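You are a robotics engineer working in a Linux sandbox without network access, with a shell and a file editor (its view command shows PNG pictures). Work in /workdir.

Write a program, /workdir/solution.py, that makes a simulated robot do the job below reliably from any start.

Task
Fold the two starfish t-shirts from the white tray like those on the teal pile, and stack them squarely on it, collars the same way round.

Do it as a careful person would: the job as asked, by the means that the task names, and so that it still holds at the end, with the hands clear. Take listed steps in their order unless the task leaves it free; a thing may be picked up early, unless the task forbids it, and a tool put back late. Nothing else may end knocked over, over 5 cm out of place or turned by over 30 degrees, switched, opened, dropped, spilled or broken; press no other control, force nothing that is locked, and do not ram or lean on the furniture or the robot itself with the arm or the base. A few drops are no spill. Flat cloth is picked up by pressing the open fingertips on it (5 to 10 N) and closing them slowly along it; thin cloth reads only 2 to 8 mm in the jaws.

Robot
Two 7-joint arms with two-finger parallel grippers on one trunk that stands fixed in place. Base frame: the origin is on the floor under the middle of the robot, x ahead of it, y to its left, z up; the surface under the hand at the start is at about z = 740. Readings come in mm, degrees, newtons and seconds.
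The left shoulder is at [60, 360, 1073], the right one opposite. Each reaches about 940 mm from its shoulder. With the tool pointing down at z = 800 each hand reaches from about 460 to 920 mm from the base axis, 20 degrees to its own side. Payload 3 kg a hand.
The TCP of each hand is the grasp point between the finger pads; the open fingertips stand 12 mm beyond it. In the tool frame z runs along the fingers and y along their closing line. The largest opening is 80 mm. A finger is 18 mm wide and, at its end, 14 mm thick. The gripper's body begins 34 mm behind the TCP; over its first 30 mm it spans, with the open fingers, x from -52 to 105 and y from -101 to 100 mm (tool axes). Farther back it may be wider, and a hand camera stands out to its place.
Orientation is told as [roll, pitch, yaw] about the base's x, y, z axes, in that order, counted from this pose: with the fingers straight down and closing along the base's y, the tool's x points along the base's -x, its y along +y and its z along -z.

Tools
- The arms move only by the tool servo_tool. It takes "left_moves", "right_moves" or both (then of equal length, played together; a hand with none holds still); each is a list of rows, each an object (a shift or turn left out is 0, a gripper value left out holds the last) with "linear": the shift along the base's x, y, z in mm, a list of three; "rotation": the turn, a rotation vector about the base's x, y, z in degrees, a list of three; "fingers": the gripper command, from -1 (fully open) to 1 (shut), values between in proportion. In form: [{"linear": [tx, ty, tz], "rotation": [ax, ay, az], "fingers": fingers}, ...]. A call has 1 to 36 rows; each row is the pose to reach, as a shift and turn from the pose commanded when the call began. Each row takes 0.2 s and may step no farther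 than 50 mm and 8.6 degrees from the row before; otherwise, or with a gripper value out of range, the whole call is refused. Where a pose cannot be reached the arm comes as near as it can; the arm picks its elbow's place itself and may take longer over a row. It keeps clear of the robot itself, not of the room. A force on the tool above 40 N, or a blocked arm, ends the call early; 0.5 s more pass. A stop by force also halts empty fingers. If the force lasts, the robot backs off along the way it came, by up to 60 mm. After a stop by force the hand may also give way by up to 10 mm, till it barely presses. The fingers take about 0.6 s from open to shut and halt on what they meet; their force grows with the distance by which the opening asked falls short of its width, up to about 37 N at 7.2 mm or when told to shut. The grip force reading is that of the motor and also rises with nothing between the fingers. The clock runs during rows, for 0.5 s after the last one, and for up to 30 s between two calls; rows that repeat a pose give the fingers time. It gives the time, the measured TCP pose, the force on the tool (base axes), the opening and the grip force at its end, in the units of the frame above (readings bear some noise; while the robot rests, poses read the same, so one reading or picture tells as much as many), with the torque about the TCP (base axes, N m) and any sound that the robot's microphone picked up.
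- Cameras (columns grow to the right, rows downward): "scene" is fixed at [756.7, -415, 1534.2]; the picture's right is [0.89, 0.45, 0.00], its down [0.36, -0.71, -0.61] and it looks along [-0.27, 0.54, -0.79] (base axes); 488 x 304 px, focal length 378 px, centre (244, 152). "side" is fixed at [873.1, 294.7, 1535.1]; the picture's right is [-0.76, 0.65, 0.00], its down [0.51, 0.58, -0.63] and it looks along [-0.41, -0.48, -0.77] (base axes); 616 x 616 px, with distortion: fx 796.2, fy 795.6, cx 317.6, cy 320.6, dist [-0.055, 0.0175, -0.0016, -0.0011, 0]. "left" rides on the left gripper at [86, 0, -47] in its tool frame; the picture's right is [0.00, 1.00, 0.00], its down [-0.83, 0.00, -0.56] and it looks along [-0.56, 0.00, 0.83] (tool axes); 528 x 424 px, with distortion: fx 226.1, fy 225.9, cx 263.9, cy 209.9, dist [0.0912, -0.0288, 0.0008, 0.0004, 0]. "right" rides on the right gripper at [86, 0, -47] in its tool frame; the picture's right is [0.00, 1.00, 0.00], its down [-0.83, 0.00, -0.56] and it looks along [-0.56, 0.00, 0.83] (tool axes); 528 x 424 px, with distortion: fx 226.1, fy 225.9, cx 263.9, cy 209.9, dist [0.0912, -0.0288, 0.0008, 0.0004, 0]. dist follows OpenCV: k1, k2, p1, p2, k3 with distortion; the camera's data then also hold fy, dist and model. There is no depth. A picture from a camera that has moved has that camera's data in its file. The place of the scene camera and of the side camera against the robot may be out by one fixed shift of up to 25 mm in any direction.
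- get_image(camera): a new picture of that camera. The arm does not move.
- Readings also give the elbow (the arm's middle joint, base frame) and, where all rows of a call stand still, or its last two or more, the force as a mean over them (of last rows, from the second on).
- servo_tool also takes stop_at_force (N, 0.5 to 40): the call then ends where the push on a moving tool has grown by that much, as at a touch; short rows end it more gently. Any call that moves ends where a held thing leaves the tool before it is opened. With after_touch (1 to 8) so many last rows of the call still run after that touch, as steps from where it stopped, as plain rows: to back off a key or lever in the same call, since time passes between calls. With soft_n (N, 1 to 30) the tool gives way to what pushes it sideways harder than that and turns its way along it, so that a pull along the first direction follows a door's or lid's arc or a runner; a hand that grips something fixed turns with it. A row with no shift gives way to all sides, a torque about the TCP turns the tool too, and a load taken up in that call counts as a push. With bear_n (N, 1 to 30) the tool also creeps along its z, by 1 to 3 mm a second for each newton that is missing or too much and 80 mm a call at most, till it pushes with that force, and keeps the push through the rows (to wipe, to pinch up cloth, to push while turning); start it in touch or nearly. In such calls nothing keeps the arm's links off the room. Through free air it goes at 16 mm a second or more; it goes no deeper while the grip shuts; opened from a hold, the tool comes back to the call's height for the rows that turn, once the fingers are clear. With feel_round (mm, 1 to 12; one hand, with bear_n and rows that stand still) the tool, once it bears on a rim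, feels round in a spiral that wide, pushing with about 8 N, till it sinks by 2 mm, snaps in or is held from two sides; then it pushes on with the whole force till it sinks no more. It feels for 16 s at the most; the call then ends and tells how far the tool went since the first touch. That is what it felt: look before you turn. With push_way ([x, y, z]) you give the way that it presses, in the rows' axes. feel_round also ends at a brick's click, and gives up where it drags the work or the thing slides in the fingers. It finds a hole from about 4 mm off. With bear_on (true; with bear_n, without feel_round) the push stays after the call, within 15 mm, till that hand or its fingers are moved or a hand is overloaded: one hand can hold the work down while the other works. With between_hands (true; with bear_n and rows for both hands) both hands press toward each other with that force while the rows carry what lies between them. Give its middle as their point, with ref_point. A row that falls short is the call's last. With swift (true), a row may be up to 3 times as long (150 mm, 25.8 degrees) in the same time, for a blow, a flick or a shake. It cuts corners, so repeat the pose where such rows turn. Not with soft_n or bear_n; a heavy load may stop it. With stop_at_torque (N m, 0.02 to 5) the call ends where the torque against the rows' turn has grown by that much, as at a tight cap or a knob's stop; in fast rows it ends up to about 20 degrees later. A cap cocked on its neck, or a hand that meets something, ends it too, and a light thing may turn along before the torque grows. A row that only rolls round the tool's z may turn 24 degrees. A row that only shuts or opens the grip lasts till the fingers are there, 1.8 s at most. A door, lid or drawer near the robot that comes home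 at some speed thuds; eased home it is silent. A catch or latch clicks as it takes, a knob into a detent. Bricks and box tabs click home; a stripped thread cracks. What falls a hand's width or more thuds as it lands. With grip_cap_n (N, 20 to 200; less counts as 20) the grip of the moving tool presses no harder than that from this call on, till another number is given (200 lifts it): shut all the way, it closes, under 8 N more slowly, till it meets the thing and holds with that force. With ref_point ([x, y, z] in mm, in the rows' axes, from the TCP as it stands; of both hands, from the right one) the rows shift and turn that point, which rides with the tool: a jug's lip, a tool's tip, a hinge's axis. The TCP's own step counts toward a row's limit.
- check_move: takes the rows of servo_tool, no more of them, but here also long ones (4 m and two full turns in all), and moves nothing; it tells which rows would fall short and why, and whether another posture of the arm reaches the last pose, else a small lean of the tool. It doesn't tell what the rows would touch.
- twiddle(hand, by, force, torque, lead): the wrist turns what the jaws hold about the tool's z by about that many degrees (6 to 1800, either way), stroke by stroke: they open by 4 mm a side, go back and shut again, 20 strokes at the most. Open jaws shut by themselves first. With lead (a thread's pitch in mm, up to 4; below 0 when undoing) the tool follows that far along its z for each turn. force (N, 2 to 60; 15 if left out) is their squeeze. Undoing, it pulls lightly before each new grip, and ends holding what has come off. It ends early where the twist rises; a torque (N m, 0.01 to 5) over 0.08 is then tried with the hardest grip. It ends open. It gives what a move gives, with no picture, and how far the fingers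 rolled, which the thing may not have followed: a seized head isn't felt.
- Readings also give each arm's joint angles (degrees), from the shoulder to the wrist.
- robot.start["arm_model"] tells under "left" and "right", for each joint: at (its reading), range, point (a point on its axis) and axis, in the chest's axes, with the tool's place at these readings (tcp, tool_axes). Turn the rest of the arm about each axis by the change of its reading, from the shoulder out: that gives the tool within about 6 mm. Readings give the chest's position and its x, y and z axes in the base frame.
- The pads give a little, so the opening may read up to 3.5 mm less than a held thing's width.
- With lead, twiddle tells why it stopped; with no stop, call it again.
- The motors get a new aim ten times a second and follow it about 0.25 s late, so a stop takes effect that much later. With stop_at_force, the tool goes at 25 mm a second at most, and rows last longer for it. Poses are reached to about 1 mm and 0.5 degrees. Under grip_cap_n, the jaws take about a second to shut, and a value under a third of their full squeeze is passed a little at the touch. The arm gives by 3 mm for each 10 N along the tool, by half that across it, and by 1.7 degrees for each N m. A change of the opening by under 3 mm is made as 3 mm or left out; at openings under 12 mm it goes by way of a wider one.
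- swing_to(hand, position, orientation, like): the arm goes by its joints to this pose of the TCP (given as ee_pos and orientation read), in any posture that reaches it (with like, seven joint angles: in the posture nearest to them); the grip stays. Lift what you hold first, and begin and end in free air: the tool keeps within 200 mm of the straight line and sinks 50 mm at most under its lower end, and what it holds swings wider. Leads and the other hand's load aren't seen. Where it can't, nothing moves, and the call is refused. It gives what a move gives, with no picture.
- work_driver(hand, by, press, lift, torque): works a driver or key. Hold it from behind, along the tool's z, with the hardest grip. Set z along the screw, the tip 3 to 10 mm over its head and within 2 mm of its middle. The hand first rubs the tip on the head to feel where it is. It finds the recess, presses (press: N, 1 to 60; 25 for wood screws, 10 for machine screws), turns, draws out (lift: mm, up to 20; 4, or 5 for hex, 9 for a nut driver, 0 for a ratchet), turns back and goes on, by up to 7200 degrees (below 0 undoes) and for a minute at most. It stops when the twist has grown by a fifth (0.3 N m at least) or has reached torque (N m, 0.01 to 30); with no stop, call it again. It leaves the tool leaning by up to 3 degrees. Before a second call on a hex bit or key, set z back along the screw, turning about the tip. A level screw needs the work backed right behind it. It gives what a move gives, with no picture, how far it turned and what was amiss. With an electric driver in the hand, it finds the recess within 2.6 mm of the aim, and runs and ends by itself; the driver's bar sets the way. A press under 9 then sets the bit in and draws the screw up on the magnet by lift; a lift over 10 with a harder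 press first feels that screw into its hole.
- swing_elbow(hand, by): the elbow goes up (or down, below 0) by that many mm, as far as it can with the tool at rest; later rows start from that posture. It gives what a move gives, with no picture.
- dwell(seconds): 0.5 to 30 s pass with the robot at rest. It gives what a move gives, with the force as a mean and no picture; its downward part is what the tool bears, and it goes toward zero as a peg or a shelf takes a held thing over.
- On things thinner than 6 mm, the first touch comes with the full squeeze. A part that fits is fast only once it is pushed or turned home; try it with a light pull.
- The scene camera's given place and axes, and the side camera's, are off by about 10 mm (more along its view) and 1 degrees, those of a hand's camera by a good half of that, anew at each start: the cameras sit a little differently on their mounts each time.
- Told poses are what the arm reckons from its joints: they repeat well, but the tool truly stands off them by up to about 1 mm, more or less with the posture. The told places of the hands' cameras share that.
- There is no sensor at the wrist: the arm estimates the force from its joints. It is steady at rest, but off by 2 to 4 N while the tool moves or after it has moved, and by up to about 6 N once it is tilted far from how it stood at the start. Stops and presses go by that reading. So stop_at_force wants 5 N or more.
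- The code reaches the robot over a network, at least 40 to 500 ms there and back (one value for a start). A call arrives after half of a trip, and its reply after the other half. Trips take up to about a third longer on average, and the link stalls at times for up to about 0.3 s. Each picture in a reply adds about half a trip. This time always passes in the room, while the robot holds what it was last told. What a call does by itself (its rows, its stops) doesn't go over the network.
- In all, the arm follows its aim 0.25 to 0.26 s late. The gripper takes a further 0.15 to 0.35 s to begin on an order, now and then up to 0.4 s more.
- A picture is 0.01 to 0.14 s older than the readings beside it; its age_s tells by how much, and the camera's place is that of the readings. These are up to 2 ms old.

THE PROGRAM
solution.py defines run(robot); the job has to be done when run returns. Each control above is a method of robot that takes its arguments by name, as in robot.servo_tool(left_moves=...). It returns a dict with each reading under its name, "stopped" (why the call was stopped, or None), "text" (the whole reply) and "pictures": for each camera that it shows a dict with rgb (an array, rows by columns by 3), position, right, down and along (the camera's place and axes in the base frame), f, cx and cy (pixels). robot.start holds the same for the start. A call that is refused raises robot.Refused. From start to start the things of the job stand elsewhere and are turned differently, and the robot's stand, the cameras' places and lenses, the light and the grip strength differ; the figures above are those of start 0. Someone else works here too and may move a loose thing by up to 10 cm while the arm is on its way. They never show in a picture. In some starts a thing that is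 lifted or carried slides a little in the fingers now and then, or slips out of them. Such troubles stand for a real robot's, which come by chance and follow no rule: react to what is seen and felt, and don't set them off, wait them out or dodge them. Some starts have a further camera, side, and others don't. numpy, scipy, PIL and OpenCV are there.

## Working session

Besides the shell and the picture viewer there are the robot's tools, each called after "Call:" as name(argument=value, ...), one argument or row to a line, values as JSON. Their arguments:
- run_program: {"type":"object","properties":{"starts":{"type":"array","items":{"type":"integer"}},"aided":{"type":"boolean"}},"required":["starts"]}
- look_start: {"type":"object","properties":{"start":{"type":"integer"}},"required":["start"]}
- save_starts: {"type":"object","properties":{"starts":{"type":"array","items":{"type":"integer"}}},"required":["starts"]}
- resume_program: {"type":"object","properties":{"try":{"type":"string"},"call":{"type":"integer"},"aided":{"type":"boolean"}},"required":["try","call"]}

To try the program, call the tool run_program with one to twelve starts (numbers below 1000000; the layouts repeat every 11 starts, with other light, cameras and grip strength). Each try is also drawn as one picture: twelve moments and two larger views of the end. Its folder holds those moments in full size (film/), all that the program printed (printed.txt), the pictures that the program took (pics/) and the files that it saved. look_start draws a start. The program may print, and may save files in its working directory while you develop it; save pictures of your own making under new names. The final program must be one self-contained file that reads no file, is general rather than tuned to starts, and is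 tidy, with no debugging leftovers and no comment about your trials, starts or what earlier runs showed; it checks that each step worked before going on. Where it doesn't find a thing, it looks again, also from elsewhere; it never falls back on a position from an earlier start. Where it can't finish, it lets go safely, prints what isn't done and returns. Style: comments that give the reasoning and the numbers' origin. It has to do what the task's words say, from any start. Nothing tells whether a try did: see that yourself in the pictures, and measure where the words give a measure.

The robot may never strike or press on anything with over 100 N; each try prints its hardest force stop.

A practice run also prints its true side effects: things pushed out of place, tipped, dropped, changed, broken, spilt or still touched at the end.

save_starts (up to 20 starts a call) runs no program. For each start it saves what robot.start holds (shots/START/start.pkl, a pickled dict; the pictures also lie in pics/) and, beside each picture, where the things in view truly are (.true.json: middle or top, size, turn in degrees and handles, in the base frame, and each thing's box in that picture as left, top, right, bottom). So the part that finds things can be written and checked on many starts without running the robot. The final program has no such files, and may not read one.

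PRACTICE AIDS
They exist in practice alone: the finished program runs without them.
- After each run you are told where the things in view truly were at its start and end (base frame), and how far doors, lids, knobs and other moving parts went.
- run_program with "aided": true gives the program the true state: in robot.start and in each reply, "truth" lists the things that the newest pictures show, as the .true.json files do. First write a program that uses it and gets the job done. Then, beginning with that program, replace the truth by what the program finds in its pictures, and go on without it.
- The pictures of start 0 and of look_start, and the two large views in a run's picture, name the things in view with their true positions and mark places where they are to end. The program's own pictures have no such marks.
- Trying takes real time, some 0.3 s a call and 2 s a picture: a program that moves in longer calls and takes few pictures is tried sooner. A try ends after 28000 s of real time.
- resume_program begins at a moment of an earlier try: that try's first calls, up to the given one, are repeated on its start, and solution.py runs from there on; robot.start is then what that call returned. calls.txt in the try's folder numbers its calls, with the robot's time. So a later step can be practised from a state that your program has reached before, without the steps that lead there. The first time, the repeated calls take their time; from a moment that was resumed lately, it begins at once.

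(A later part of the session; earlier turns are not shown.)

Call:
run_program(
  starts=[26,27,28,29,30,31,32,33,34,35,36,37],
  aided=true,
)

```text
start 26: the program ran to its end; ended at 64 s after 43 calls; force stops 0; side effects: none; picture: runs/020_start26/film.png
truly, at the start (base frame, mm): orange t-shirt middle [363.0, -37.0, 780.0], its own corners (two of the hem, then the upper outer ends) [[440.0, -4.0, 751.0], [359.0, -4.0, 746.0], [280.0, 16.0, 747.0], [409.0, -109.0, 751.0]], the middle of its top edge [290.0, -88.0, 755.0], 19% lying open; blue t-shirt middle [791.0, 49.0, 770.0], its own corners (two of the hem, then the upper outer ends) [[839.0, 67.0, 742.0], [823.0, 8.0, 741.0], [799.0, -32.0, 741.0], [762.0, 81.0, 741.0]], the middle of its top edge [800.0, -9.0, 768.0], 20% lying open; blue gift tray middle [608.0, 440.0, 755.0], turned -90.0 degrees; t-shirt tray middle [447.0, -17.0, 762.0], turned -80.0 degrees
truly, at the end (base frame, mm): orange t-shirt middle [363.0, -37.0, 780.0], its own corners (two of the hem, then the upper outer ends) [[440.0, -4.0, 751.0], [359.0, -4.0, 746.0], [280.0, 16.0, 747.0], [409.0, -109.0, 751.0]], the middle of its top edge [290.0, -88.0, 755.0], 19% lying open; blue t-shirt middle [791.0, 49.0, 770.0], its own corners (two of the hem, then the upper outer ends) [[839.0, 67.0, 742.0], [823.0, 8.0, 741.0], [799.0, -32.0, 741.0], [762.0, 81.0, 741.0]], the middle of its top edge [800.0, -9.0, 768.0], 20% lying open; t-shirt tray middle [447.0, -17.0, 762.0], turned -80.0 degrees; blue gift tray middle [608.0, 440.0, 755.0], turned -90.0 degrees
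end 63.7 89

start 27: the program ran to its end; ended at 449 s after 200 calls; force stops 0; side effects: tee orange is still touched; picture: runs/020_start27/film.png
truly, at the start (base frame, mm): orange t-shirt middle [391.0, -185.0, 780.0], its own corners (two of the hem, then the upper outer ends) [[460.0, -137.0, 751.0], [380.0, -153.0, 746.0], [299.0, -148.0, 746.0], [449.0, -246.0, 751.0]], the middle of its top edge [329.0, -249.0, 755.0], 19% lying open; blue t-shirt middle [780.0, -72.0, 770.0], its own corners (two of the hem, then the upper outer ends) [[827.0, -50.0, 742.0], [815.0, -110.0, 741.0], [794.0, -151.0, 741.0], [749.0, -42.0, 741.0]], the middle of its top edge [794.0, -129.0, 768.0], 20% lying open; t-shirt tray middle [469.0, -148.0, 762.0], turned -69.0 degrees; blue gift tray middle [608.0, 340.0, 755.0], turned -90.0 degrees
truly, at the end (base frame, mm): orange t-shirt middle [751.0, -186.0, 941.0], its own corners (two of the hem, then the upper outer ends) [[744.0, -347.0, 1116.0], [749.0, -50.0, 1123.0], [779.0, -41.0, 827.0], [743.0, -329.0, 819.0]], the middle of its top edge [743.0, -180.0, 770.0], 12% lying open; blue t-shirt middle [784.0, -75.0, 762.0], its own corners (two of the hem, then the upper outer ends) [[834.0, -46.0, 742.0], [823.0, -108.0, 741.0], [794.0, -158.0, 741.0], [744.0, -40.0, 741.0]], the middle of its top edge [799.0, -133.0, 758.0], 23% lying open; t-shirt tray middle [889.0, -430.0, 762.0], turned 180.0 degrees
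end 448.7 4522

start 28: the program ran to its end; ended at 457 s after 220 calls; force stops 0; side effects: tee blue is still touched; picture: runs/020_start28/film.png
truly, at the start (base frame, mm): orange t-shirt middle [358.0, -49.0, 780.0], its own corners (two of the hem, then the upper outer ends) [[442.0, -41.0, 751.0], [364.0, -16.0, 746.0], [296.0, 28.0, 747.0], [379.0, -131.0, 751.0]], the middle of its top edge [273.0, -74.0, 755.0], 19% lying open; blue t-shirt middle [791.0, 50.0, 770.0], its own corners (two of the hem, then the upper outer ends) [[839.0, 69.0, 742.0], [823.0, 10.0, 741.0], [799.0, -31.0, 741.0], [761.0, 81.0, 741.0]], the middle of its top edge [801.0, -8.0, 768.0], 20% lying open; t-shirt tray middle [444.0, -56.0, 762.0], turned -99.0 degrees; blue gift tray middle [608.0, 440.0, 755.0], turned -90.0 degrees
truly, at the end (base frame, mm): orange t-shirt middle [877.0, -240.0, 776.0], its own corners (two of the hem, then the upper outer ends) [[903.0, -327.0, 750.0], [915.0, -244.0, 746.0], [943.0, -161.0, 748.0], [801.0, -278.0, 751.0]], the middle of its top edge [839.0, -164.0, 754.0], 20% lying open; blue t-shirt middle [550.0, -129.0, 745.0], its own corners (two of the hem, then the upper outer ends) [[361.0, -288.0, 742.0], [344.0, 0.0, 742.0], [629.0, 93.0, 741.0], [654.0, -326.0, 743.0]], the middle of its top edge [700.0, -119.0, 742.0], 91% lying open; t-shirt tray middle [888.0, -331.0, 762.0], turned -180.0 degrees; blue gift tray middle [608.0, 440.0, 755.0], turned -90.0 degrees
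end 457.0 4507

start 29: the program ran to its end; ended at 503 s after 213 calls; force stops 0; side effects: tee blue is still touched; picture: runs/020_start29/film.png
truly, at the start (base frame, mm): orange t-shirt middle [397.0, -104.0, 780.0], its own corners (two of the hem, then the upper outer ends) [[481.0, -91.0, 751.0], [401.0, -70.0, 746.0], [330.0, -30.0, 747.0], [423.0, -184.0, 751.0]], the middle of its top edge [314.0, -134.0, 755.0], 19% lying open; blue t-shirt middle [812.0, -108.0, 770.0], its own corners (two of the hem, then the upper outer ends) [[856.0, -79.0, 742.0], [853.0, -140.0, 741.0], [838.0, -184.0, 741.0], [777.0, -82.0, 741.0]], the middle of its top edge [834.0, -162.0, 768.0], 20% lying open; t-shirt tray middle [484.0, -105.0, 762.0], turned -95.0 degrees; blue gift tray middle [608.0, 340.0, 755.0], turned -90.0 degrees
truly, at the end (base frame, mm): orange t-shirt middle [877.0, -332.0, 776.0], its own corners (two of the hem, then the upper outer ends) [[902.0, -419.0, 750.0], [915.0, -337.0, 746.0], [943.0, -254.0, 748.0], [801.0, -370.0, 751.0]], the middle of its top edge [839.0, -256.0, 754.0], 19% lying open; blue t-shirt middle [541.0, -192.0, 744.0], its own corners (two of the hem, then the upper outer ends) [[360.0, -341.0, 741.0], [370.0, -80.0, 741.0], [620.0, 20.0, 746.0], [627.0, -400.0, 741.0]], the middle of its top edge [714.0, -184.0, 742.0], 92% lying open
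end 503.3 4504

start 30: the program ran to its end; ended at 467 s after 226 calls; force stops 1, the hardest at 40 N; side effects: tee orange is still touched; picture: runs/020_start30/film.png
truly, at the start (base frame, mm): orange t-shirt middle [379.0, -319.0, 780.0], its own corners (two of the hem, then the upper outer ends) [[454.0, -281.0, 751.0], [373.0, -286.0, 746.0], [293.0, -269.0, 747.0], [428.0, -388.0, 751.0]], the middle of its top edge [309.0, -373.0, 755.0], 19% lying open; blue t-shirt middle [801.0, -167.0, 770.0], its own corners (two of the hem, then the upper outer ends) [[845.0, -139.0, 742.0], [841.0, -200.0, 741.0], [826.0, -244.0, 741.0], [766.0, -142.0, 741.0]], the middle of its top edge [823.0, -222.0, 768.0], 20% lying open; t-shirt tray middle [462.0, -294.0, 762.0], turned -78.0 degrees; blue gift tray middle [608.0, 240.0, 755.0], turned -90.0 degrees
truly, at the end (base frame, mm): orange t-shirt middle [492.0, -225.0, 747.0], its own corners (two of the hem, then the upper outer ends) [[297.0, -353.0, 742.0], [297.0, -89.0, 746.0], [590.0, -65.0, 759.0], [574.0, -369.0, 758.0]], the middle of its top edge [660.0, -224.0, 743.0], 89% lying open; blue t-shirt middle [800.0, -168.0, 768.0], its own corners (two of the hem, then the upper outer ends) [[845.0, -139.0, 742.0], [841.0, -200.0, 741.0], [826.0, -245.0, 741.0], [766.0, -142.0, 741.0]], the middle of its top edge [823.0, -222.0, 767.0], 20% lying open; blue gift tray middle [608.0, 240.0, 755.0], turned -90.0 degrees; t-shirt tray middle [888.0, -525.0, 762.0], turned 180.0 degrees
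end 466.6 4506

start 31: the program ran to its end; ended at 471 s after 219 calls; force stops 0; side effects: tee blue is still touched; picture: runs/020_start31/film.png
truly, at the start (base frame, mm): orange t-shirt middle [373.0, 3.0, 780.0], its own corners (two of the hem, then the upper outer ends) [[457.0, 14.0, 751.0], [378.0, 36.0, 746.0], [307.0, 77.0, 747.0], [398.0, -78.0, 751.0]], the middle of its top edge [289.0, -26.0, 755.0], 19% lying open; blue t-shirt middle [786.0, 53.0, 770.0], its own corners (two of the hem, then the upper outer ends) [[834.0, 73.0, 742.0], [820.0, 13.0, 741.0], [798.0, -27.0, 741.0], [756.0, 83.0, 741.0]], the middle of its top edge [798.0, -5.0, 768.0], 20% lying open; blue gift tray middle [608.0, 440.0, 755.0], turned -90.0 degrees; t-shirt tray middle [460.0, 0.0, 762.0], turned -96.0 degrees
truly, at the end (base frame, mm): orange t-shirt middle [878.0, -238.0, 776.0], its own corners (two of the hem, then the upper outer ends) [[903.0, -325.0, 750.0], [916.0, -243.0, 746.0], [944.0, -160.0, 748.0], [803.0, -276.0, 751.0]], the middle of its top edge [841.0, -162.0, 754.0], 20% lying open; blue t-shirt middle [559.0, -123.0, 750.0], its own corners (two of the hem, then the upper outer ends) [[372.0, -263.0, 742.0], [378.0, 11.0, 751.0], [639.0, 115.0, 762.0], [626.0, -349.0, 750.0]], the middle of its top edge [681.0, -125.0, 756.0], 80% lying open; t-shirt tray middle [889.0, -329.0, 762.0], turned 180.0 degrees; blue gift tray middle [608.0, 440.0, 755.0], turned -90.0 degrees
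end 470.9 4503

start 32: the program ran to its end; ended at 519 s after 237 calls; force stops 2, the hardest at 40 N; side effects: tee blue is still touched; picture: runs/020_start32/film.png
truly, at the start (base frame, mm): orange t-shirt middle [371.0, -201.0, 780.0], its own corners (two of the hem, then the upper outer ends) [[452.0, -175.0, 751.0], [370.0, -168.0, 746.0], [293.0, -140.0, 747.0], [410.0, -277.0, 751.0]], the middle of its top edge [294.0, -245.0, 755.0], 19% lying open; blue t-shirt middle [800.0, -137.0, 770.0], its own corners (two of the hem, then the upper outer ends) [[841.0, -105.0, 742.0], [843.0, -166.0, 741.0], [831.0, -211.0, 741.0], [763.0, -115.0, 741.0]], the middle of its top edge [826.0, -189.0, 768.0], 20% lying open; t-shirt tray middle [457.0, -189.0, 762.0], turned -86.0 degrees
truly, at the end (base frame, mm): orange t-shirt middle [879.0, -384.0, 776.0], its own corners (two of the hem, then the upper outer ends) [[903.0, -471.0, 750.0], [917.0, -389.0, 746.0], [946.0, -306.0, 748.0], [803.0, -421.0, 751.0]], the middle of its top edge [843.0, -307.0, 754.0], 19% lying open; blue t-shirt middle [545.0, -170.0, 745.0], its own corners (two of the hem, then the upper outer ends) [[352.0, -310.0, 745.0], [352.0, -37.0, 755.0], [635.0, 47.0, 741.0], [624.0, -383.0, 753.0]], the middle of its top edge [696.0, -170.0, 746.0], 90% lying open; t-shirt tray middle [889.0, -475.0, 762.0], turned 180.0 degrees; blue gift tray middle [608.0, 290.0, 755.0], turned -90.0 degrees
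end 518.9 4514

start 33: the program ran to its end; ended at 453 s after 210 calls; force stops 0; side effects: tee orange is still touched; picture: runs/020_start33/film.png
truly, at the start (base frame, mm): orange t-shirt middle [366.0, -182.0, 780.0], its own corners (two of the hem, then the upper outer ends) [[451.0, -178.0, 751.0], [374.0, -150.0, 746.0], [308.0, -102.0, 747.0], [383.0, -265.0, 751.0]], the middle of its top edge [281.0, -203.0, 755.0], 19% lying open; blue t-shirt middle [805.0, -101.0, 770.0], its own corners (two of the hem, then the upper outer ends) [[844.0, -67.0, 742.0], [849.0, -128.0, 741.0], [840.0, -174.0, 741.0], [767.0, -81.0, 741.0]], the middle of its top edge [834.0, -152.0, 768.0], 20% lying open; blue gift tray middle [608.0, 340.0, 755.0], turned -90.0 degrees; t-shirt tray middle [452.0, -193.0, 762.0], turned -102.0 degrees
truly, at the end (base frame, mm): orange t-shirt middle [257.0, -196.0, 976.0], its own corners (two of the hem, then the upper outer ends) [[265.0, -347.0, 789.0], [264.0, -64.0, 786.0], [256.0, 2.0, 1052.0], [270.0, -401.0, 1071.0]], the middle of its top edge [285.0, -185.0, 1040.0], 17% lying open; blue t-shirt middle [818.0, -107.0, 766.0], its own corners (two of the hem, then the upper outer ends) [[850.0, -65.0, 742.0], [857.0, -126.0, 741.0], [852.0, -180.0, 741.0], [777.0, -83.0, 741.0]], the middle of its top edge [849.0, -155.0, 763.0], 21% lying open
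end 453.3 4521

start 34: the program ran to its end; ended at 513 s after 207 calls; force stops 0; side effects: tee blue is still touched; picture: runs/020_start34/film.png
truly, at the start (base frame, mm): orange t-shirt middle [398.0, -178.0, 780.0], its own corners (two of the hem, then the upper outer ends) [[483.0, -175.0, 751.0], [407.0, -145.0, 746.0], [341.0, -97.0, 747.0], [414.0, -261.0, 751.0]], the middle of its top edge [312.0, -197.0, 755.0], 19% lying open; blue t-shirt middle [809.0, -132.0, 770.0], its own corners (two of the hem, then the upper outer ends) [[854.0, -106.0, 742.0], [847.0, -167.0, 741.0], [830.0, -210.0, 741.0], [775.0, -105.0, 741.0]], the middle of its top edge [828.0, -188.0, 768.0], 20% lying open; blue gift tray middle [608.0, 290.0, 755.0], turned -90.0 degrees; t-shirt tray middle [484.0, -190.0, 762.0], turned -102.0 degrees
truly, at the end (base frame, mm): orange t-shirt middle [878.0, -388.0, 777.0], its own corners (two of the hem, then the upper outer ends) [[902.0, -475.0, 750.0], [915.0, -392.0, 746.0], [944.0, -310.0, 748.0], [802.0, -425.0, 751.0]], the middle of its top edge [840.0, -311.0, 754.0], 19% lying open; blue t-shirt middle [489.0, -159.0, 744.0], its own corners (two of the hem, then the upper outer ends) [[296.0, -308.0, 751.0], [309.0, -26.0, 743.0], [582.0, -21.0, 741.0], [591.0, -323.0, 742.0]], the middle of its top edge [658.0, -157.0, 745.0], 88% lying open; blue gift tray middle [608.0, 290.0, 755.0], turned -90.0 degrees; t-shirt tray middle [888.0, -479.0, 762.0], turned 180.0 degrees
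end 512.9 4538

start 35: the program ran to its end; ended at 506 s after 240 calls; force stops 2, the hardest at 40 N; side effects: tee tray was pushed out of place; tee blue is still touched; picture: runs/020_start35/film.png
truly, at the start (base frame, mm): orange t-shirt middle [392.0, -329.0, 780.0], its own corners (two of the hem, then the upper outer ends) [[467.0, -290.0, 751.0], [385.0, -296.0, 746.0], [305.0, -280.0, 747.0], [441.0, -397.0, 751.0]], the middle of its top edge [322.0, -383.0, 755.0], 19% lying open; blue t-shirt middle [827.0, -184.0, 770.0], its own corners (two of the hem, then the upper outer ends) [[877.0, -168.0, 742.0], [857.0, -226.0, 741.0], [830.0, -265.0, 741.0], [800.0, -150.0, 741.0]], the middle of its top edge [833.0, -243.0, 768.0], 20% lying open; t-shirt tray middle [474.0, -303.0, 762.0], turned -77.0 degrees
truly, at the end (base frame, mm): orange t-shirt middle [879.0, -433.0, 777.0], its own corners (two of the hem, then the upper outer ends) [[902.0, -520.0, 750.0], [916.0, -438.0, 746.0], [946.0, -356.0, 748.0], [802.0, -470.0, 750.0]], the middle of its top edge [843.0, -356.0, 754.0], 19% lying open; blue t-shirt middle [503.0, -227.0, 746.0], its own corners (two of the hem, then the upper outer ends) [[308.0, -358.0, 742.0], [336.0, -74.0, 750.0], [579.0, -46.0, 747.0], [580.0, -393.0, 742.0]], the middle of its top edge [635.0, -246.0, 750.0], 81% lying open; t-shirt tray middle [889.0, -523.0, 762.0], turned 180.0 degrees; blue gift tray middle [608.0, 240.0, 755.0], turned -90.0 degrees
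end 505.9 4544

start 36: the program ran to its end; ended at 492 s after 228 calls; force stops 0; side effects: tee orange is still touched; picture: runs/020_start36/film.png
truly, at the start (base frame, mm): orange t-shirt middle [383.0, -241.0, 780.0], its own corners (two of the hem, then the upper outer ends) [[467.0, -236.0, 751.0], [390.0, -208.0, 746.0], [323.0, -162.0, 746.0], [401.0, -324.0, 751.0]], the middle of its top edge [297.0, -264.0, 755.0], 19% lying open; blue t-shirt middle [818.0, -176.0, 770.0], its own corners (two of the hem, then the upper outer ends) [[870.0, -172.0, 742.0], [837.0, -224.0, 741.0], [802.0, -255.0, 741.0], [799.0, -136.0, 741.0]], the middle of its top edge [810.0, -234.0, 768.0], 20% lying open; t-shirt tray middle [469.0, -250.0, 762.0], turned -101.0 degrees; blue gift tray middle [608.0, 240.0, 755.0], turned -90.0 degrees
truly, at the end (base frame, mm): orange t-shirt middle [564.0, -226.0, 745.0], its own corners (two of the hem, then the upper outer ends) [[761.0, -115.0, 754.0], [526.0, -8.0, 742.0], [369.0, -180.0, 741.0], [650.0, -380.0, 752.0]], the middle of its top edge [482.0, -349.0, 748.0], 84% lying open; blue t-shirt middle [821.0, -177.0, 768.0], its own corners (two of the hem, then the upper outer ends) [[870.0, -172.0, 742.0], [837.0, -224.0, 741.0], [802.0, -256.0, 741.0], [808.0, -139.0, 741.0]], the middle of its top edge [811.0, -235.0, 766.0], 20% lying open
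end 492.1 4518

start 37: the program ran to its end; ended at 44 s after 32 calls; force stops 0; side effects: none; picture: runs/020_start37/film.png
truly, at the start (base frame, mm): orange t-shirt middle [363.0, -37.0, 780.0], its own corners (two of the hem, then the upper outer ends) [[440.0, -4.0, 751.0], [359.0, -4.0, 746.0], [280.0, 16.0, 747.0], [409.0, -109.0, 751.0]], the middle of its top edge [290.0, -88.0, 755.0], 19% lying open; blue t-shirt middle [791.0, 49.0, 770.0], its own corners (two of the hem, then the upper outer ends) [[839.0, 67.0, 742.0], [823.0, 8.0, 741.0], [799.0, -32.0, 741.0], [762.0, 81.0, 741.0]], the middle of its top edge [800.0, -9.0, 768.0], 20% lying open; blue gift tray middle [608.0, 440.0, 755.0], turned -90.0 degrees; t-shirt tray middle [447.0, -17.0, 762.0], turned -80.0 degrees
truly, at the end (base frame, mm): orange t-shirt middle [363.0, -37.0, 780.0], its own corners (two of the hem, then the upper outer ends) [[440.0, -4.0, 751.0], [359.0, -4.0, 746.0], [280.0, 16.0, 747.0], [409.0, -109.0, 751.0]], the middle of its top edge [290.0, -88.0, 755.0], 19% lying open; blue t-shirt middle [791.0, 49.0, 770.0], its own corners (two of the hem, then the upper outer ends) [[839.0, 67.0, 742.0], [823.0, 8.0, 741.0], [799.0, -32.0, 741.0], [762.0, 81.0, 741.0]], the middle of its top edge [800.0, -9.0, 768.0], 20% lying open; t-shirt tray middle [447.0, -17.0, 762.0], turned -80.0 degrees; blue gift tray middle [608.0, 440.0, 755.0], turned -90.0 degrees
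end 44.2 79
```

```bash
cd /workdir; ls; ls runs | tail -30; wc -l src/*.py; cat dev/w3.py
```

```text
__pycache__
dev
pics
runs
shots
solution.py
src
start0
tmp
018_start20
018_start21
018_start22
018_start23
018_start24
018_start25
019_start0
019_start1
019_start10
019_start11
019_start2
019_start3
019_start4
019_start5
019_start6
019_start7
019_start8
019_start9
020_start26
020_start27
020_start28
020_start29
020_start30
020_start31
020_start32
020_start33
020_start34
020_start35
020_start36
020_start37
   64 src/p0.py
  179 src/p1.py
  133 src/p2.py
  218 src/p3.py
  473 src/p4.py
 1067 total
REAL = 4500
_rng = np.random.default_rng(START)
class _V: profile = 'straight'; relax = 15; lean = 0
def _descent(self, span):
    L = np.linalg.norm(self.end - self.start)
    pts = {'straight': [(0.5, TABLE + 25 + (self.top - TABLE - 25)/2), (1, TABLE + 25)],
           'concave': [(0.12, TABLE + 25 + .84*self.depth), (0.5, TABLE + 25 + .33*self.depth), (0.85, TABLE + 25 + .07*self.depth), (1, TABLE + 25)],
           'convex': [(0.5, TABLE + 25 + .65*self.depth), (1 - 30/L, TABLE + 95), (1, TABLE + 25)]}[_V.profile]
    out = []
    for t, z in pts:
        st = spanning(self.start + t*(self.end - self.start), span - (6 + (_V.relax - 6)*t*t), z, self.line)
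        out.append({h: p + (0, 0, 0, 0, *(_V.lean*t*self.course)) for h, p in st.items()})
    return out
Lay.descent = _descent
def _do(self):
    self.persist(3, self.survey)
    self.persist(3, self.slide_tray, True)
    colour = 'orange' if START % 3 == 0 else 'blue'
    spot = np.array([800, self.edge - 450 if colour == 'orange' else self.edge - 130]); last = None; best = 0; stale = 0
    while True:
        try:
            patch, spot = self.find(colour, spot, TABLE + 5), self.work
            lie = self.matcher.match(patch)
            flat = Lie(patch, lie.frame, Fold()).refined()
            strays = [round(float(flat.stray(landmark(n, s), 60))) for s in (1, -1) for n in PINCH_AT]
            print('RESULT', last, f'view={_D.n} area={patch.area/1000:.0f} ov={flat.overlap:.3f} s={flat.frame.scale:.3f} off={(flat.frame.world(CENTRE) - self.work).round()} ang={flat.frame.angle:.0f} up={lie.print_up()}', strays)
            _V.profile, _V.relax, _V.lean = str(_rng.choice(['straight', 'concave', 'convex'])), int(_rng.choice([6, 24])), int(_rng.choice([0, 18]))
            near = flat.overlap > 0.89 and abs(flat.frame.angle) < 25 and not flat.print_up()
            across = int(_rng.choice([118, 135, 150])) if near else 122
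            PINCH_AT['shoulder'] = (across, 373 - (across - 58)*34/97 - 16)
            hangs = self.ways_to_hang(lie)
            if near and last and last[0] != 'pull' and max(strays[2], strays[5]) > 11 and _rng.random() < 0.7:
                last = ('pull',); self.draw_sleeves_out(flat); continue
            if near and _rng.random() < 0.25: hangs = [h for h in hangs if h[0][0] == 'hem'] + hangs
            stale = 0 if patch.area > 1.05*best or near else stale + 1
            best = max(best, patch.area)
            done = False
            if lie.overlap > 0.86 and stale < 3:
                for h in hangs:
                    last = (h[0][0] + '-' + h[1][0], 'near' if near else 'far', across, _V.profile, _V.relax, _V.lean)
                    print('TRY', h[:2])
                    if self.hang_and_lay(lie, [h]): done = True; break
            if not done:
                last = ('shake', _V.profile, _V.relax, _V.lean); best = stale = 0
                self.shake_out(colour, patch)
        except Setback as e:
            print('Setback:', e); self.let_go(); last = ('setback',)
Job.do = _do
```

```bash
cd /workdir; cat src/p0.py src/p1.py
```

```text
"""Fold the two starfish T-shirts and stack them on the teal pile.

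Plan: the tray stands where both arms reach, so it is slid aside and put back last.
Each shirt is shaken out, laid face down by its shoulders, folded at both sides and
then collar over hem. Only the right arm reaches the pile, and a packet that hangs
from one pinch creases, so the packet is drawn over the table and up onto the pile.

Lengths are in mm and angles in degrees, in the base frame.
"""
import cv2
import numpy as np
from scipy import ndimage
from scipy.optimize import minimize
from scipy.spatial.distance import cdist
from scipy.spatial.transform import Rotation

TABLE = 740.0
HANDS = ("left", "right")


class Setback(Exception):
    """A step didn't work; looking again and redoing it may help."""


class Stuck(Exception):
    """Redoing the step won't help."""


def unit(v):
    v = np.asarray(v, float)
    return v / max(np.linalg.norm(v), 1e-9)


def way(angle):
    """The level unit vector with this heading."""
    return np.array([np.cos(np.radians(angle)), np.sin(np.radians(angle))])


def heading(v):
    return float(np.degrees(np.arctan2(v[1], v[0])))


def wrap(angle, period=360.0):
    return (angle + period / 2) % period - period / 2


def distance(a, b):
    return float(np.linalg.norm(np.asarray(a, float) - b))


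class Frame:
    """A frame on the table: coordinates are (across, to the left; along, the heading)."""

    def __init__(self, origin, angle, scale=1.0):
        self.origin, self.angle, self.scale = np.array(origin, float), wrap(angle), scale
        self.left, self.along = way(angle + 90), way(angle)

    def world(self, points):
        return self.origin + self.scale * np.asarray(points, float) @ np.array([self.left, self.along])

    def local(self, points):
        return (np.asarray(points, float) - self.origin) @ np.array([self.left, self.along]).T / self.scale


# ---------------------------------------------------------------- seeing

CELL = 2.0  # mm per cell of a top view: about one pixel of a hand camera 450 mm up
CORNER, EXTENT = np.array([200.0, -1400.0]), np.array([840.0, 1900.0])  # both tables
TRAY_SIZE, TRAY_RIM = np.array([185.0, 356.0]), TABLE + 45  # between the middles of its walls


def project(picture, points):
    """Pixels of base-frame points (OpenCV's lens model); far outside if not in view."""
    x, y, depth = np.moveaxis((points - picture["position"]) @ picture["axes"].T, -1, 0)
    x, y = x / np.maximum(depth, 1e-3), y / np.maximum(depth, 1e-3)
    k1, k2, p1, p2, k3 = picture.get("dist", np.zeros(5))
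    r2 = np.minimum(x * x + y * y, 2.6)  # beyond the picture's corners the polynomial turns back
    gain = 1 + k1 * r2 + k2 * r2 ** 2 + k3 * r2 ** 3
    u = x * gain + 2 * p1 * x * y + p2 * (r2 + 2 * x * x)
    v = y * gain + p1 * (r2 + 2 * y * y) + 2 * p2 * x * y
    pixels = [picture["f"] * u + picture["cx"], picture.get("fy", picture["f"]) * v + picture["cy"]]
    return np.clip(np.stack(pixels, -1), -1e4, 1e4).astype(np.float32)


def disc(radius):
    size = 2 * round(radius / CELL) + 1
    return cv2.getStructuringElement(cv2.MORPH_ELLIPSE, (size, size))


class TopView:
    """A picture redrawn as a map of the level plane at one height, with the table as white."""

    def __init__(self, picture, height):
        x, y = np.meshgrid(*[np.arange(c, c + e, CELL) for c, e in zip(CORNER, EXTENT)], indexing="ij")
        self.y = y
        pixels = project(picture, np.stack([x, y, np.full_like(x, height)], -1))
        rows, columns = picture["rgb"].shape[:2]
        self.seen = ((pixels > 2) & (pixels < [columns - 3, rows - 3])).all(-1)
        # The offset keeps the colour ratios of dark, grainy pixels near grey.
        rgb = cv2.remap(picture["rgb"], pixels, None, cv2.INTER_LINEAR).astype(np.float32) + 4
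        grey = self.seen & (rgb.max(-1) < 1.25 * rgb.min(-1)) & (rgb.min(-1) > 50)
        self.rgb = rgb / (np.median(rgb[grey], axis=0) if grey.any() else 128.0)

    def mask(self, colour):
        """Each threshold lies about midway between the thing's ratio and its nearest rival's."""
        r, g, b = np.moveaxis(self.rgb, -1, 0)
        return self.seen & {
            "blue": (b > 1.45 * r) & (b > 1.2 * g) & (b > 0.2),
            "orange": (r > 1.6 * g) & (r > 2 * b) & (r > 0.3),
            "teal": (g > 1.4 * r) & (g > 0.92 * b) & (g > 0.2),
            "wood": (r > 1.25 * b) & (r < 1.45 * g) & (r > 0.6),
        }[colour]

    def patch(self, colour, y_max, convex=False):
        """The largest patch of this colour to the right of y_max, or None.

        A folded shirt is taken as convex, since its print reaches to its very edge.
        """
        dyed = self.mask(colour) & (self.y < y_max)
        whole = cv2.morphologyEx(ndimage.median_filter(dyed.astype(np.uint8), 3), cv2.MORPH_CLOSE, disc(6))
        labels, count = ndimage.label(ndimage.binary_fill_holes(whole))
        sizes = np.bincount(labels.ravel(), minlength=2)[1:]
        if sizes.max() * CELL ** 2 < 4000:  # a fifth of a crumpled shirt
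            return None
        mask = (labels == 1 + sizes.argmax()).astype(np.uint8)
        if convex:
            cv2.fillConvexPoly(mask, cv2.convexHull(cv2.findNonZero(mask)), 1)
        inner, mask = cv2.erode(mask, disc(12 if convex else 4)) > 0, mask > 0
        # Unlike table that shows through a hole, the white and yellow print is bright in green.
        printed = inner & ~dyed & (self.rgb[..., 1] > 1.4 * np.median(self.rgb[..., 1][mask]))
        return Patch(mask, printed, cut_off=(ndimage.binary_dilation(mask, iterations=2) & ~self.seen).any())

    def table_edge(self):
        """The y at which the grey table ends and the wooden one begins, or None."""
        band = slice(*((np.array([400, 750]) - CORNER[0]) / CELL).astype(int))
        wooden = np.flatnonzero(self.mask("wood")[band].mean(0) > 0.5)
        return self.y[0, wooden[0]] - 15 if len(wooden) > 10 else None  # a 15 mm gap parts them

    def tray(self, y_max):
        """The tray's frame or None, from its rim: a thin bright line in a view of the rim's height."""
        light = np.log(self.rgb.min(-1))
        ridge = np.clip(cv2.GaussianBlur(light, (0, 0), 0.8) - cv2.GaussianBlur(light, (0, 0), 3), 0, 0.1)
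        ridge *= ndimage.binary_erosion(self.seen, iterations=8) & (self.y < y_max)
        corners = np.array([(1, 1), (-1, 1), (-1, -1), (1, -1), (1, 1)]) * TRAY_SIZE / 2
        rim = np.array([np.linspace(a, b, 60)[5:-5] for a, b in zip(corners, corners[1:])])
        coarse = cv2.resize(cv2.dilate(ridge, disc(2)), None, fx=0.5, fy=0.5, interpolation=cv2.INTER_AREA)
        guesses = []
        for angle in range(-90, 90, 2):
            stencil = np.zeros((111, 111), np.float32)
            i, j = np.rint(Frame((0, 0), angle).world(rim) / (2 * CELL) + 55).astype(int).reshape(-1, 2).T
            np.add.at(stencil, (i, j), 1)
            score = cv2.filter2D(coarse, -1, stencil, borderType=cv2.BORDER_CONSTANT)
            cell = np.array(np.unravel_index(score.argmax(), score.shape))
            guesses.append((score.max(), *(CORNER + (2 * cell + 0.5) * CELL), angle))
        smooth = cv2.GaussianBlur(ridge, (0, 0), 1)

        def sides(x):
            cells = (Frame(x[:2], x[2], x[3] / 100).world(rim) - CORNER) / CELL
            return ndimage.map_coordinates(smooth, np.moveaxis(cells, -1, 0), order=1).mean(-1)

        x, y, angle = max(guesses)[1:]
        fits = [climb(lambda x: sides(x).sum(), (*Frame((x, y), angle).world((0, along)), angle, percent), (3, 3, 1, 1))
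                for along in (-7, 0, 7) for percent in (98, 102)]
        best = max(fits, key=lambda x: sides(x).sum())
        if np.sort(sides(best))[1] < 0.02:  # any long edge scores on one side; only the tray does on three
            return None
        return Frame(best[:2], wrap(best[2] + 45, 180) - 45, best[3] / 100)  # it is only ever turned to the right


def climb(score, start, steps):
    """The nearest maximum of a score."""
    start = np.array(start, float)
    simplex = np.vstack([start, start + np.diag(steps)])
    options = dict(initial_simplex=simplex, xatol=0.3, fatol=1e-3, maxfev=300)
    return minimize(lambda x: -score(x), start, method="Nelder-Mead", options=options).x


class Patch:
    """A garment's silhouette on the table."""

    def __init__(self, mask, printed, cut_off):
        self.cut_off = cut_off
        self.points = CORNER + CELL * np.argwhere(mask)
        self.print_points = CORNER + CELL * np.argwhere(printed)
        self.middle = self.points.mean(0)
        self.area = len(self.points) * CELL ** 2
        inside, outside = (cv2.distanceTransform(m.astype(np.uint8), cv2.DIST_L2, 5) for m in (mask, ~mask))
        self._depth = CELL * np.where(mask, inside - 0.5, 0.5 - outside)

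    def depth(self, points):
        """How far inside the outline points lie; negative outside."""
        cells = (np.asarray(points, float) - CORNER) / CELL
        flat = ndimage.map_coordinates(self._depth, cells.reshape(-1, 2).T, order=1, mode="nearest")
        return flat.reshape(cells.shape[:-1])

    def inset(self, point, depth):
        """The point that lies so deep inside and nearest to the given one."""
        deep = self.points[np.abs(self.depth(self.points) - depth) < CELL]
        if len(deep) == 0:
            return self.middle
        return deep[np.linalg.norm(deep - point, axis=1).argmin()]

    def tip(self, direction, around=None):
        """A pinch at the end that sticks out farthest this way: its place and its way inward."""
        points = self.points
        if around is not None:
            points = points[np.linalg.norm(points - self.inset(around, 10), axis=1) < 50]
        reach = points @ direction
        end = points[reach > reach.max() - 5].mean(0)
        near = self.points[np.linalg.norm(self.points - end, axis=1) < 50]
        inward = unit(near.mean(0) - end)
        return self.inset(end + 18 * inward, 13), inward


def cross_cuts(x, y, places):
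    """The least and the greatest x of a silhouette at each of these places along y."""
    return np.array([(x[band].min(), x[band].max()) for band in np.abs(y - np.array(places)[:, None]) < 5])


class Packet:
    """A folded shirt, print up. Its frame is at its middle and heads toward the collar."""

    def __init__(self, patch):
        # The starfish lies toward the folded edge, which tells the collar's end of the box.
        self.printed = len(patch.print_points) * CELL ** 2 > 1000
        toward_collar = heading(patch.middle - patch.print_points.mean(0)) if self.printed else 0.0
        box_angle = cv2.minAreaRect(patch.points.astype(np.float32))[2]
        frame = Frame(patch.middle, toward_collar + wrap(box_angle - toward_collar, 90))
        # The two sides need not be parallel: the axis is the line midway between them.
        x, y = frame.local(patch.points).T
        cuts = np.linspace(*np.percentile(y, [12, 75]), 9)
        sides = cross_cuts(x, y, cuts)
        slope, offset = np.polyfit(cuts, sides.mean(1), 1)
        frame = Frame(frame.world((offset, 0)), frame.angle + np.degrees(np.arctan(slope)))
        x, y = frame.local(patch.points).T
        fold = np.median([y[np.abs(x - c) < 5].min() for c in np.linspace(-0.3, 0.3, 7) * np.ptp(x)])
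        collar = np.percentile(y, 99.7)
        self.frame = Frame(frame.world((0, (fold + collar) / 2)), frame.angle)
        self.width, self.length = np.median(np.ptp(sides, axis=1)) + CELL, collar - fold + CELL
        self.fill = patch.area / (self.width * self.length)
        self.overhang = np.abs(x).max() - self.width / 2
```

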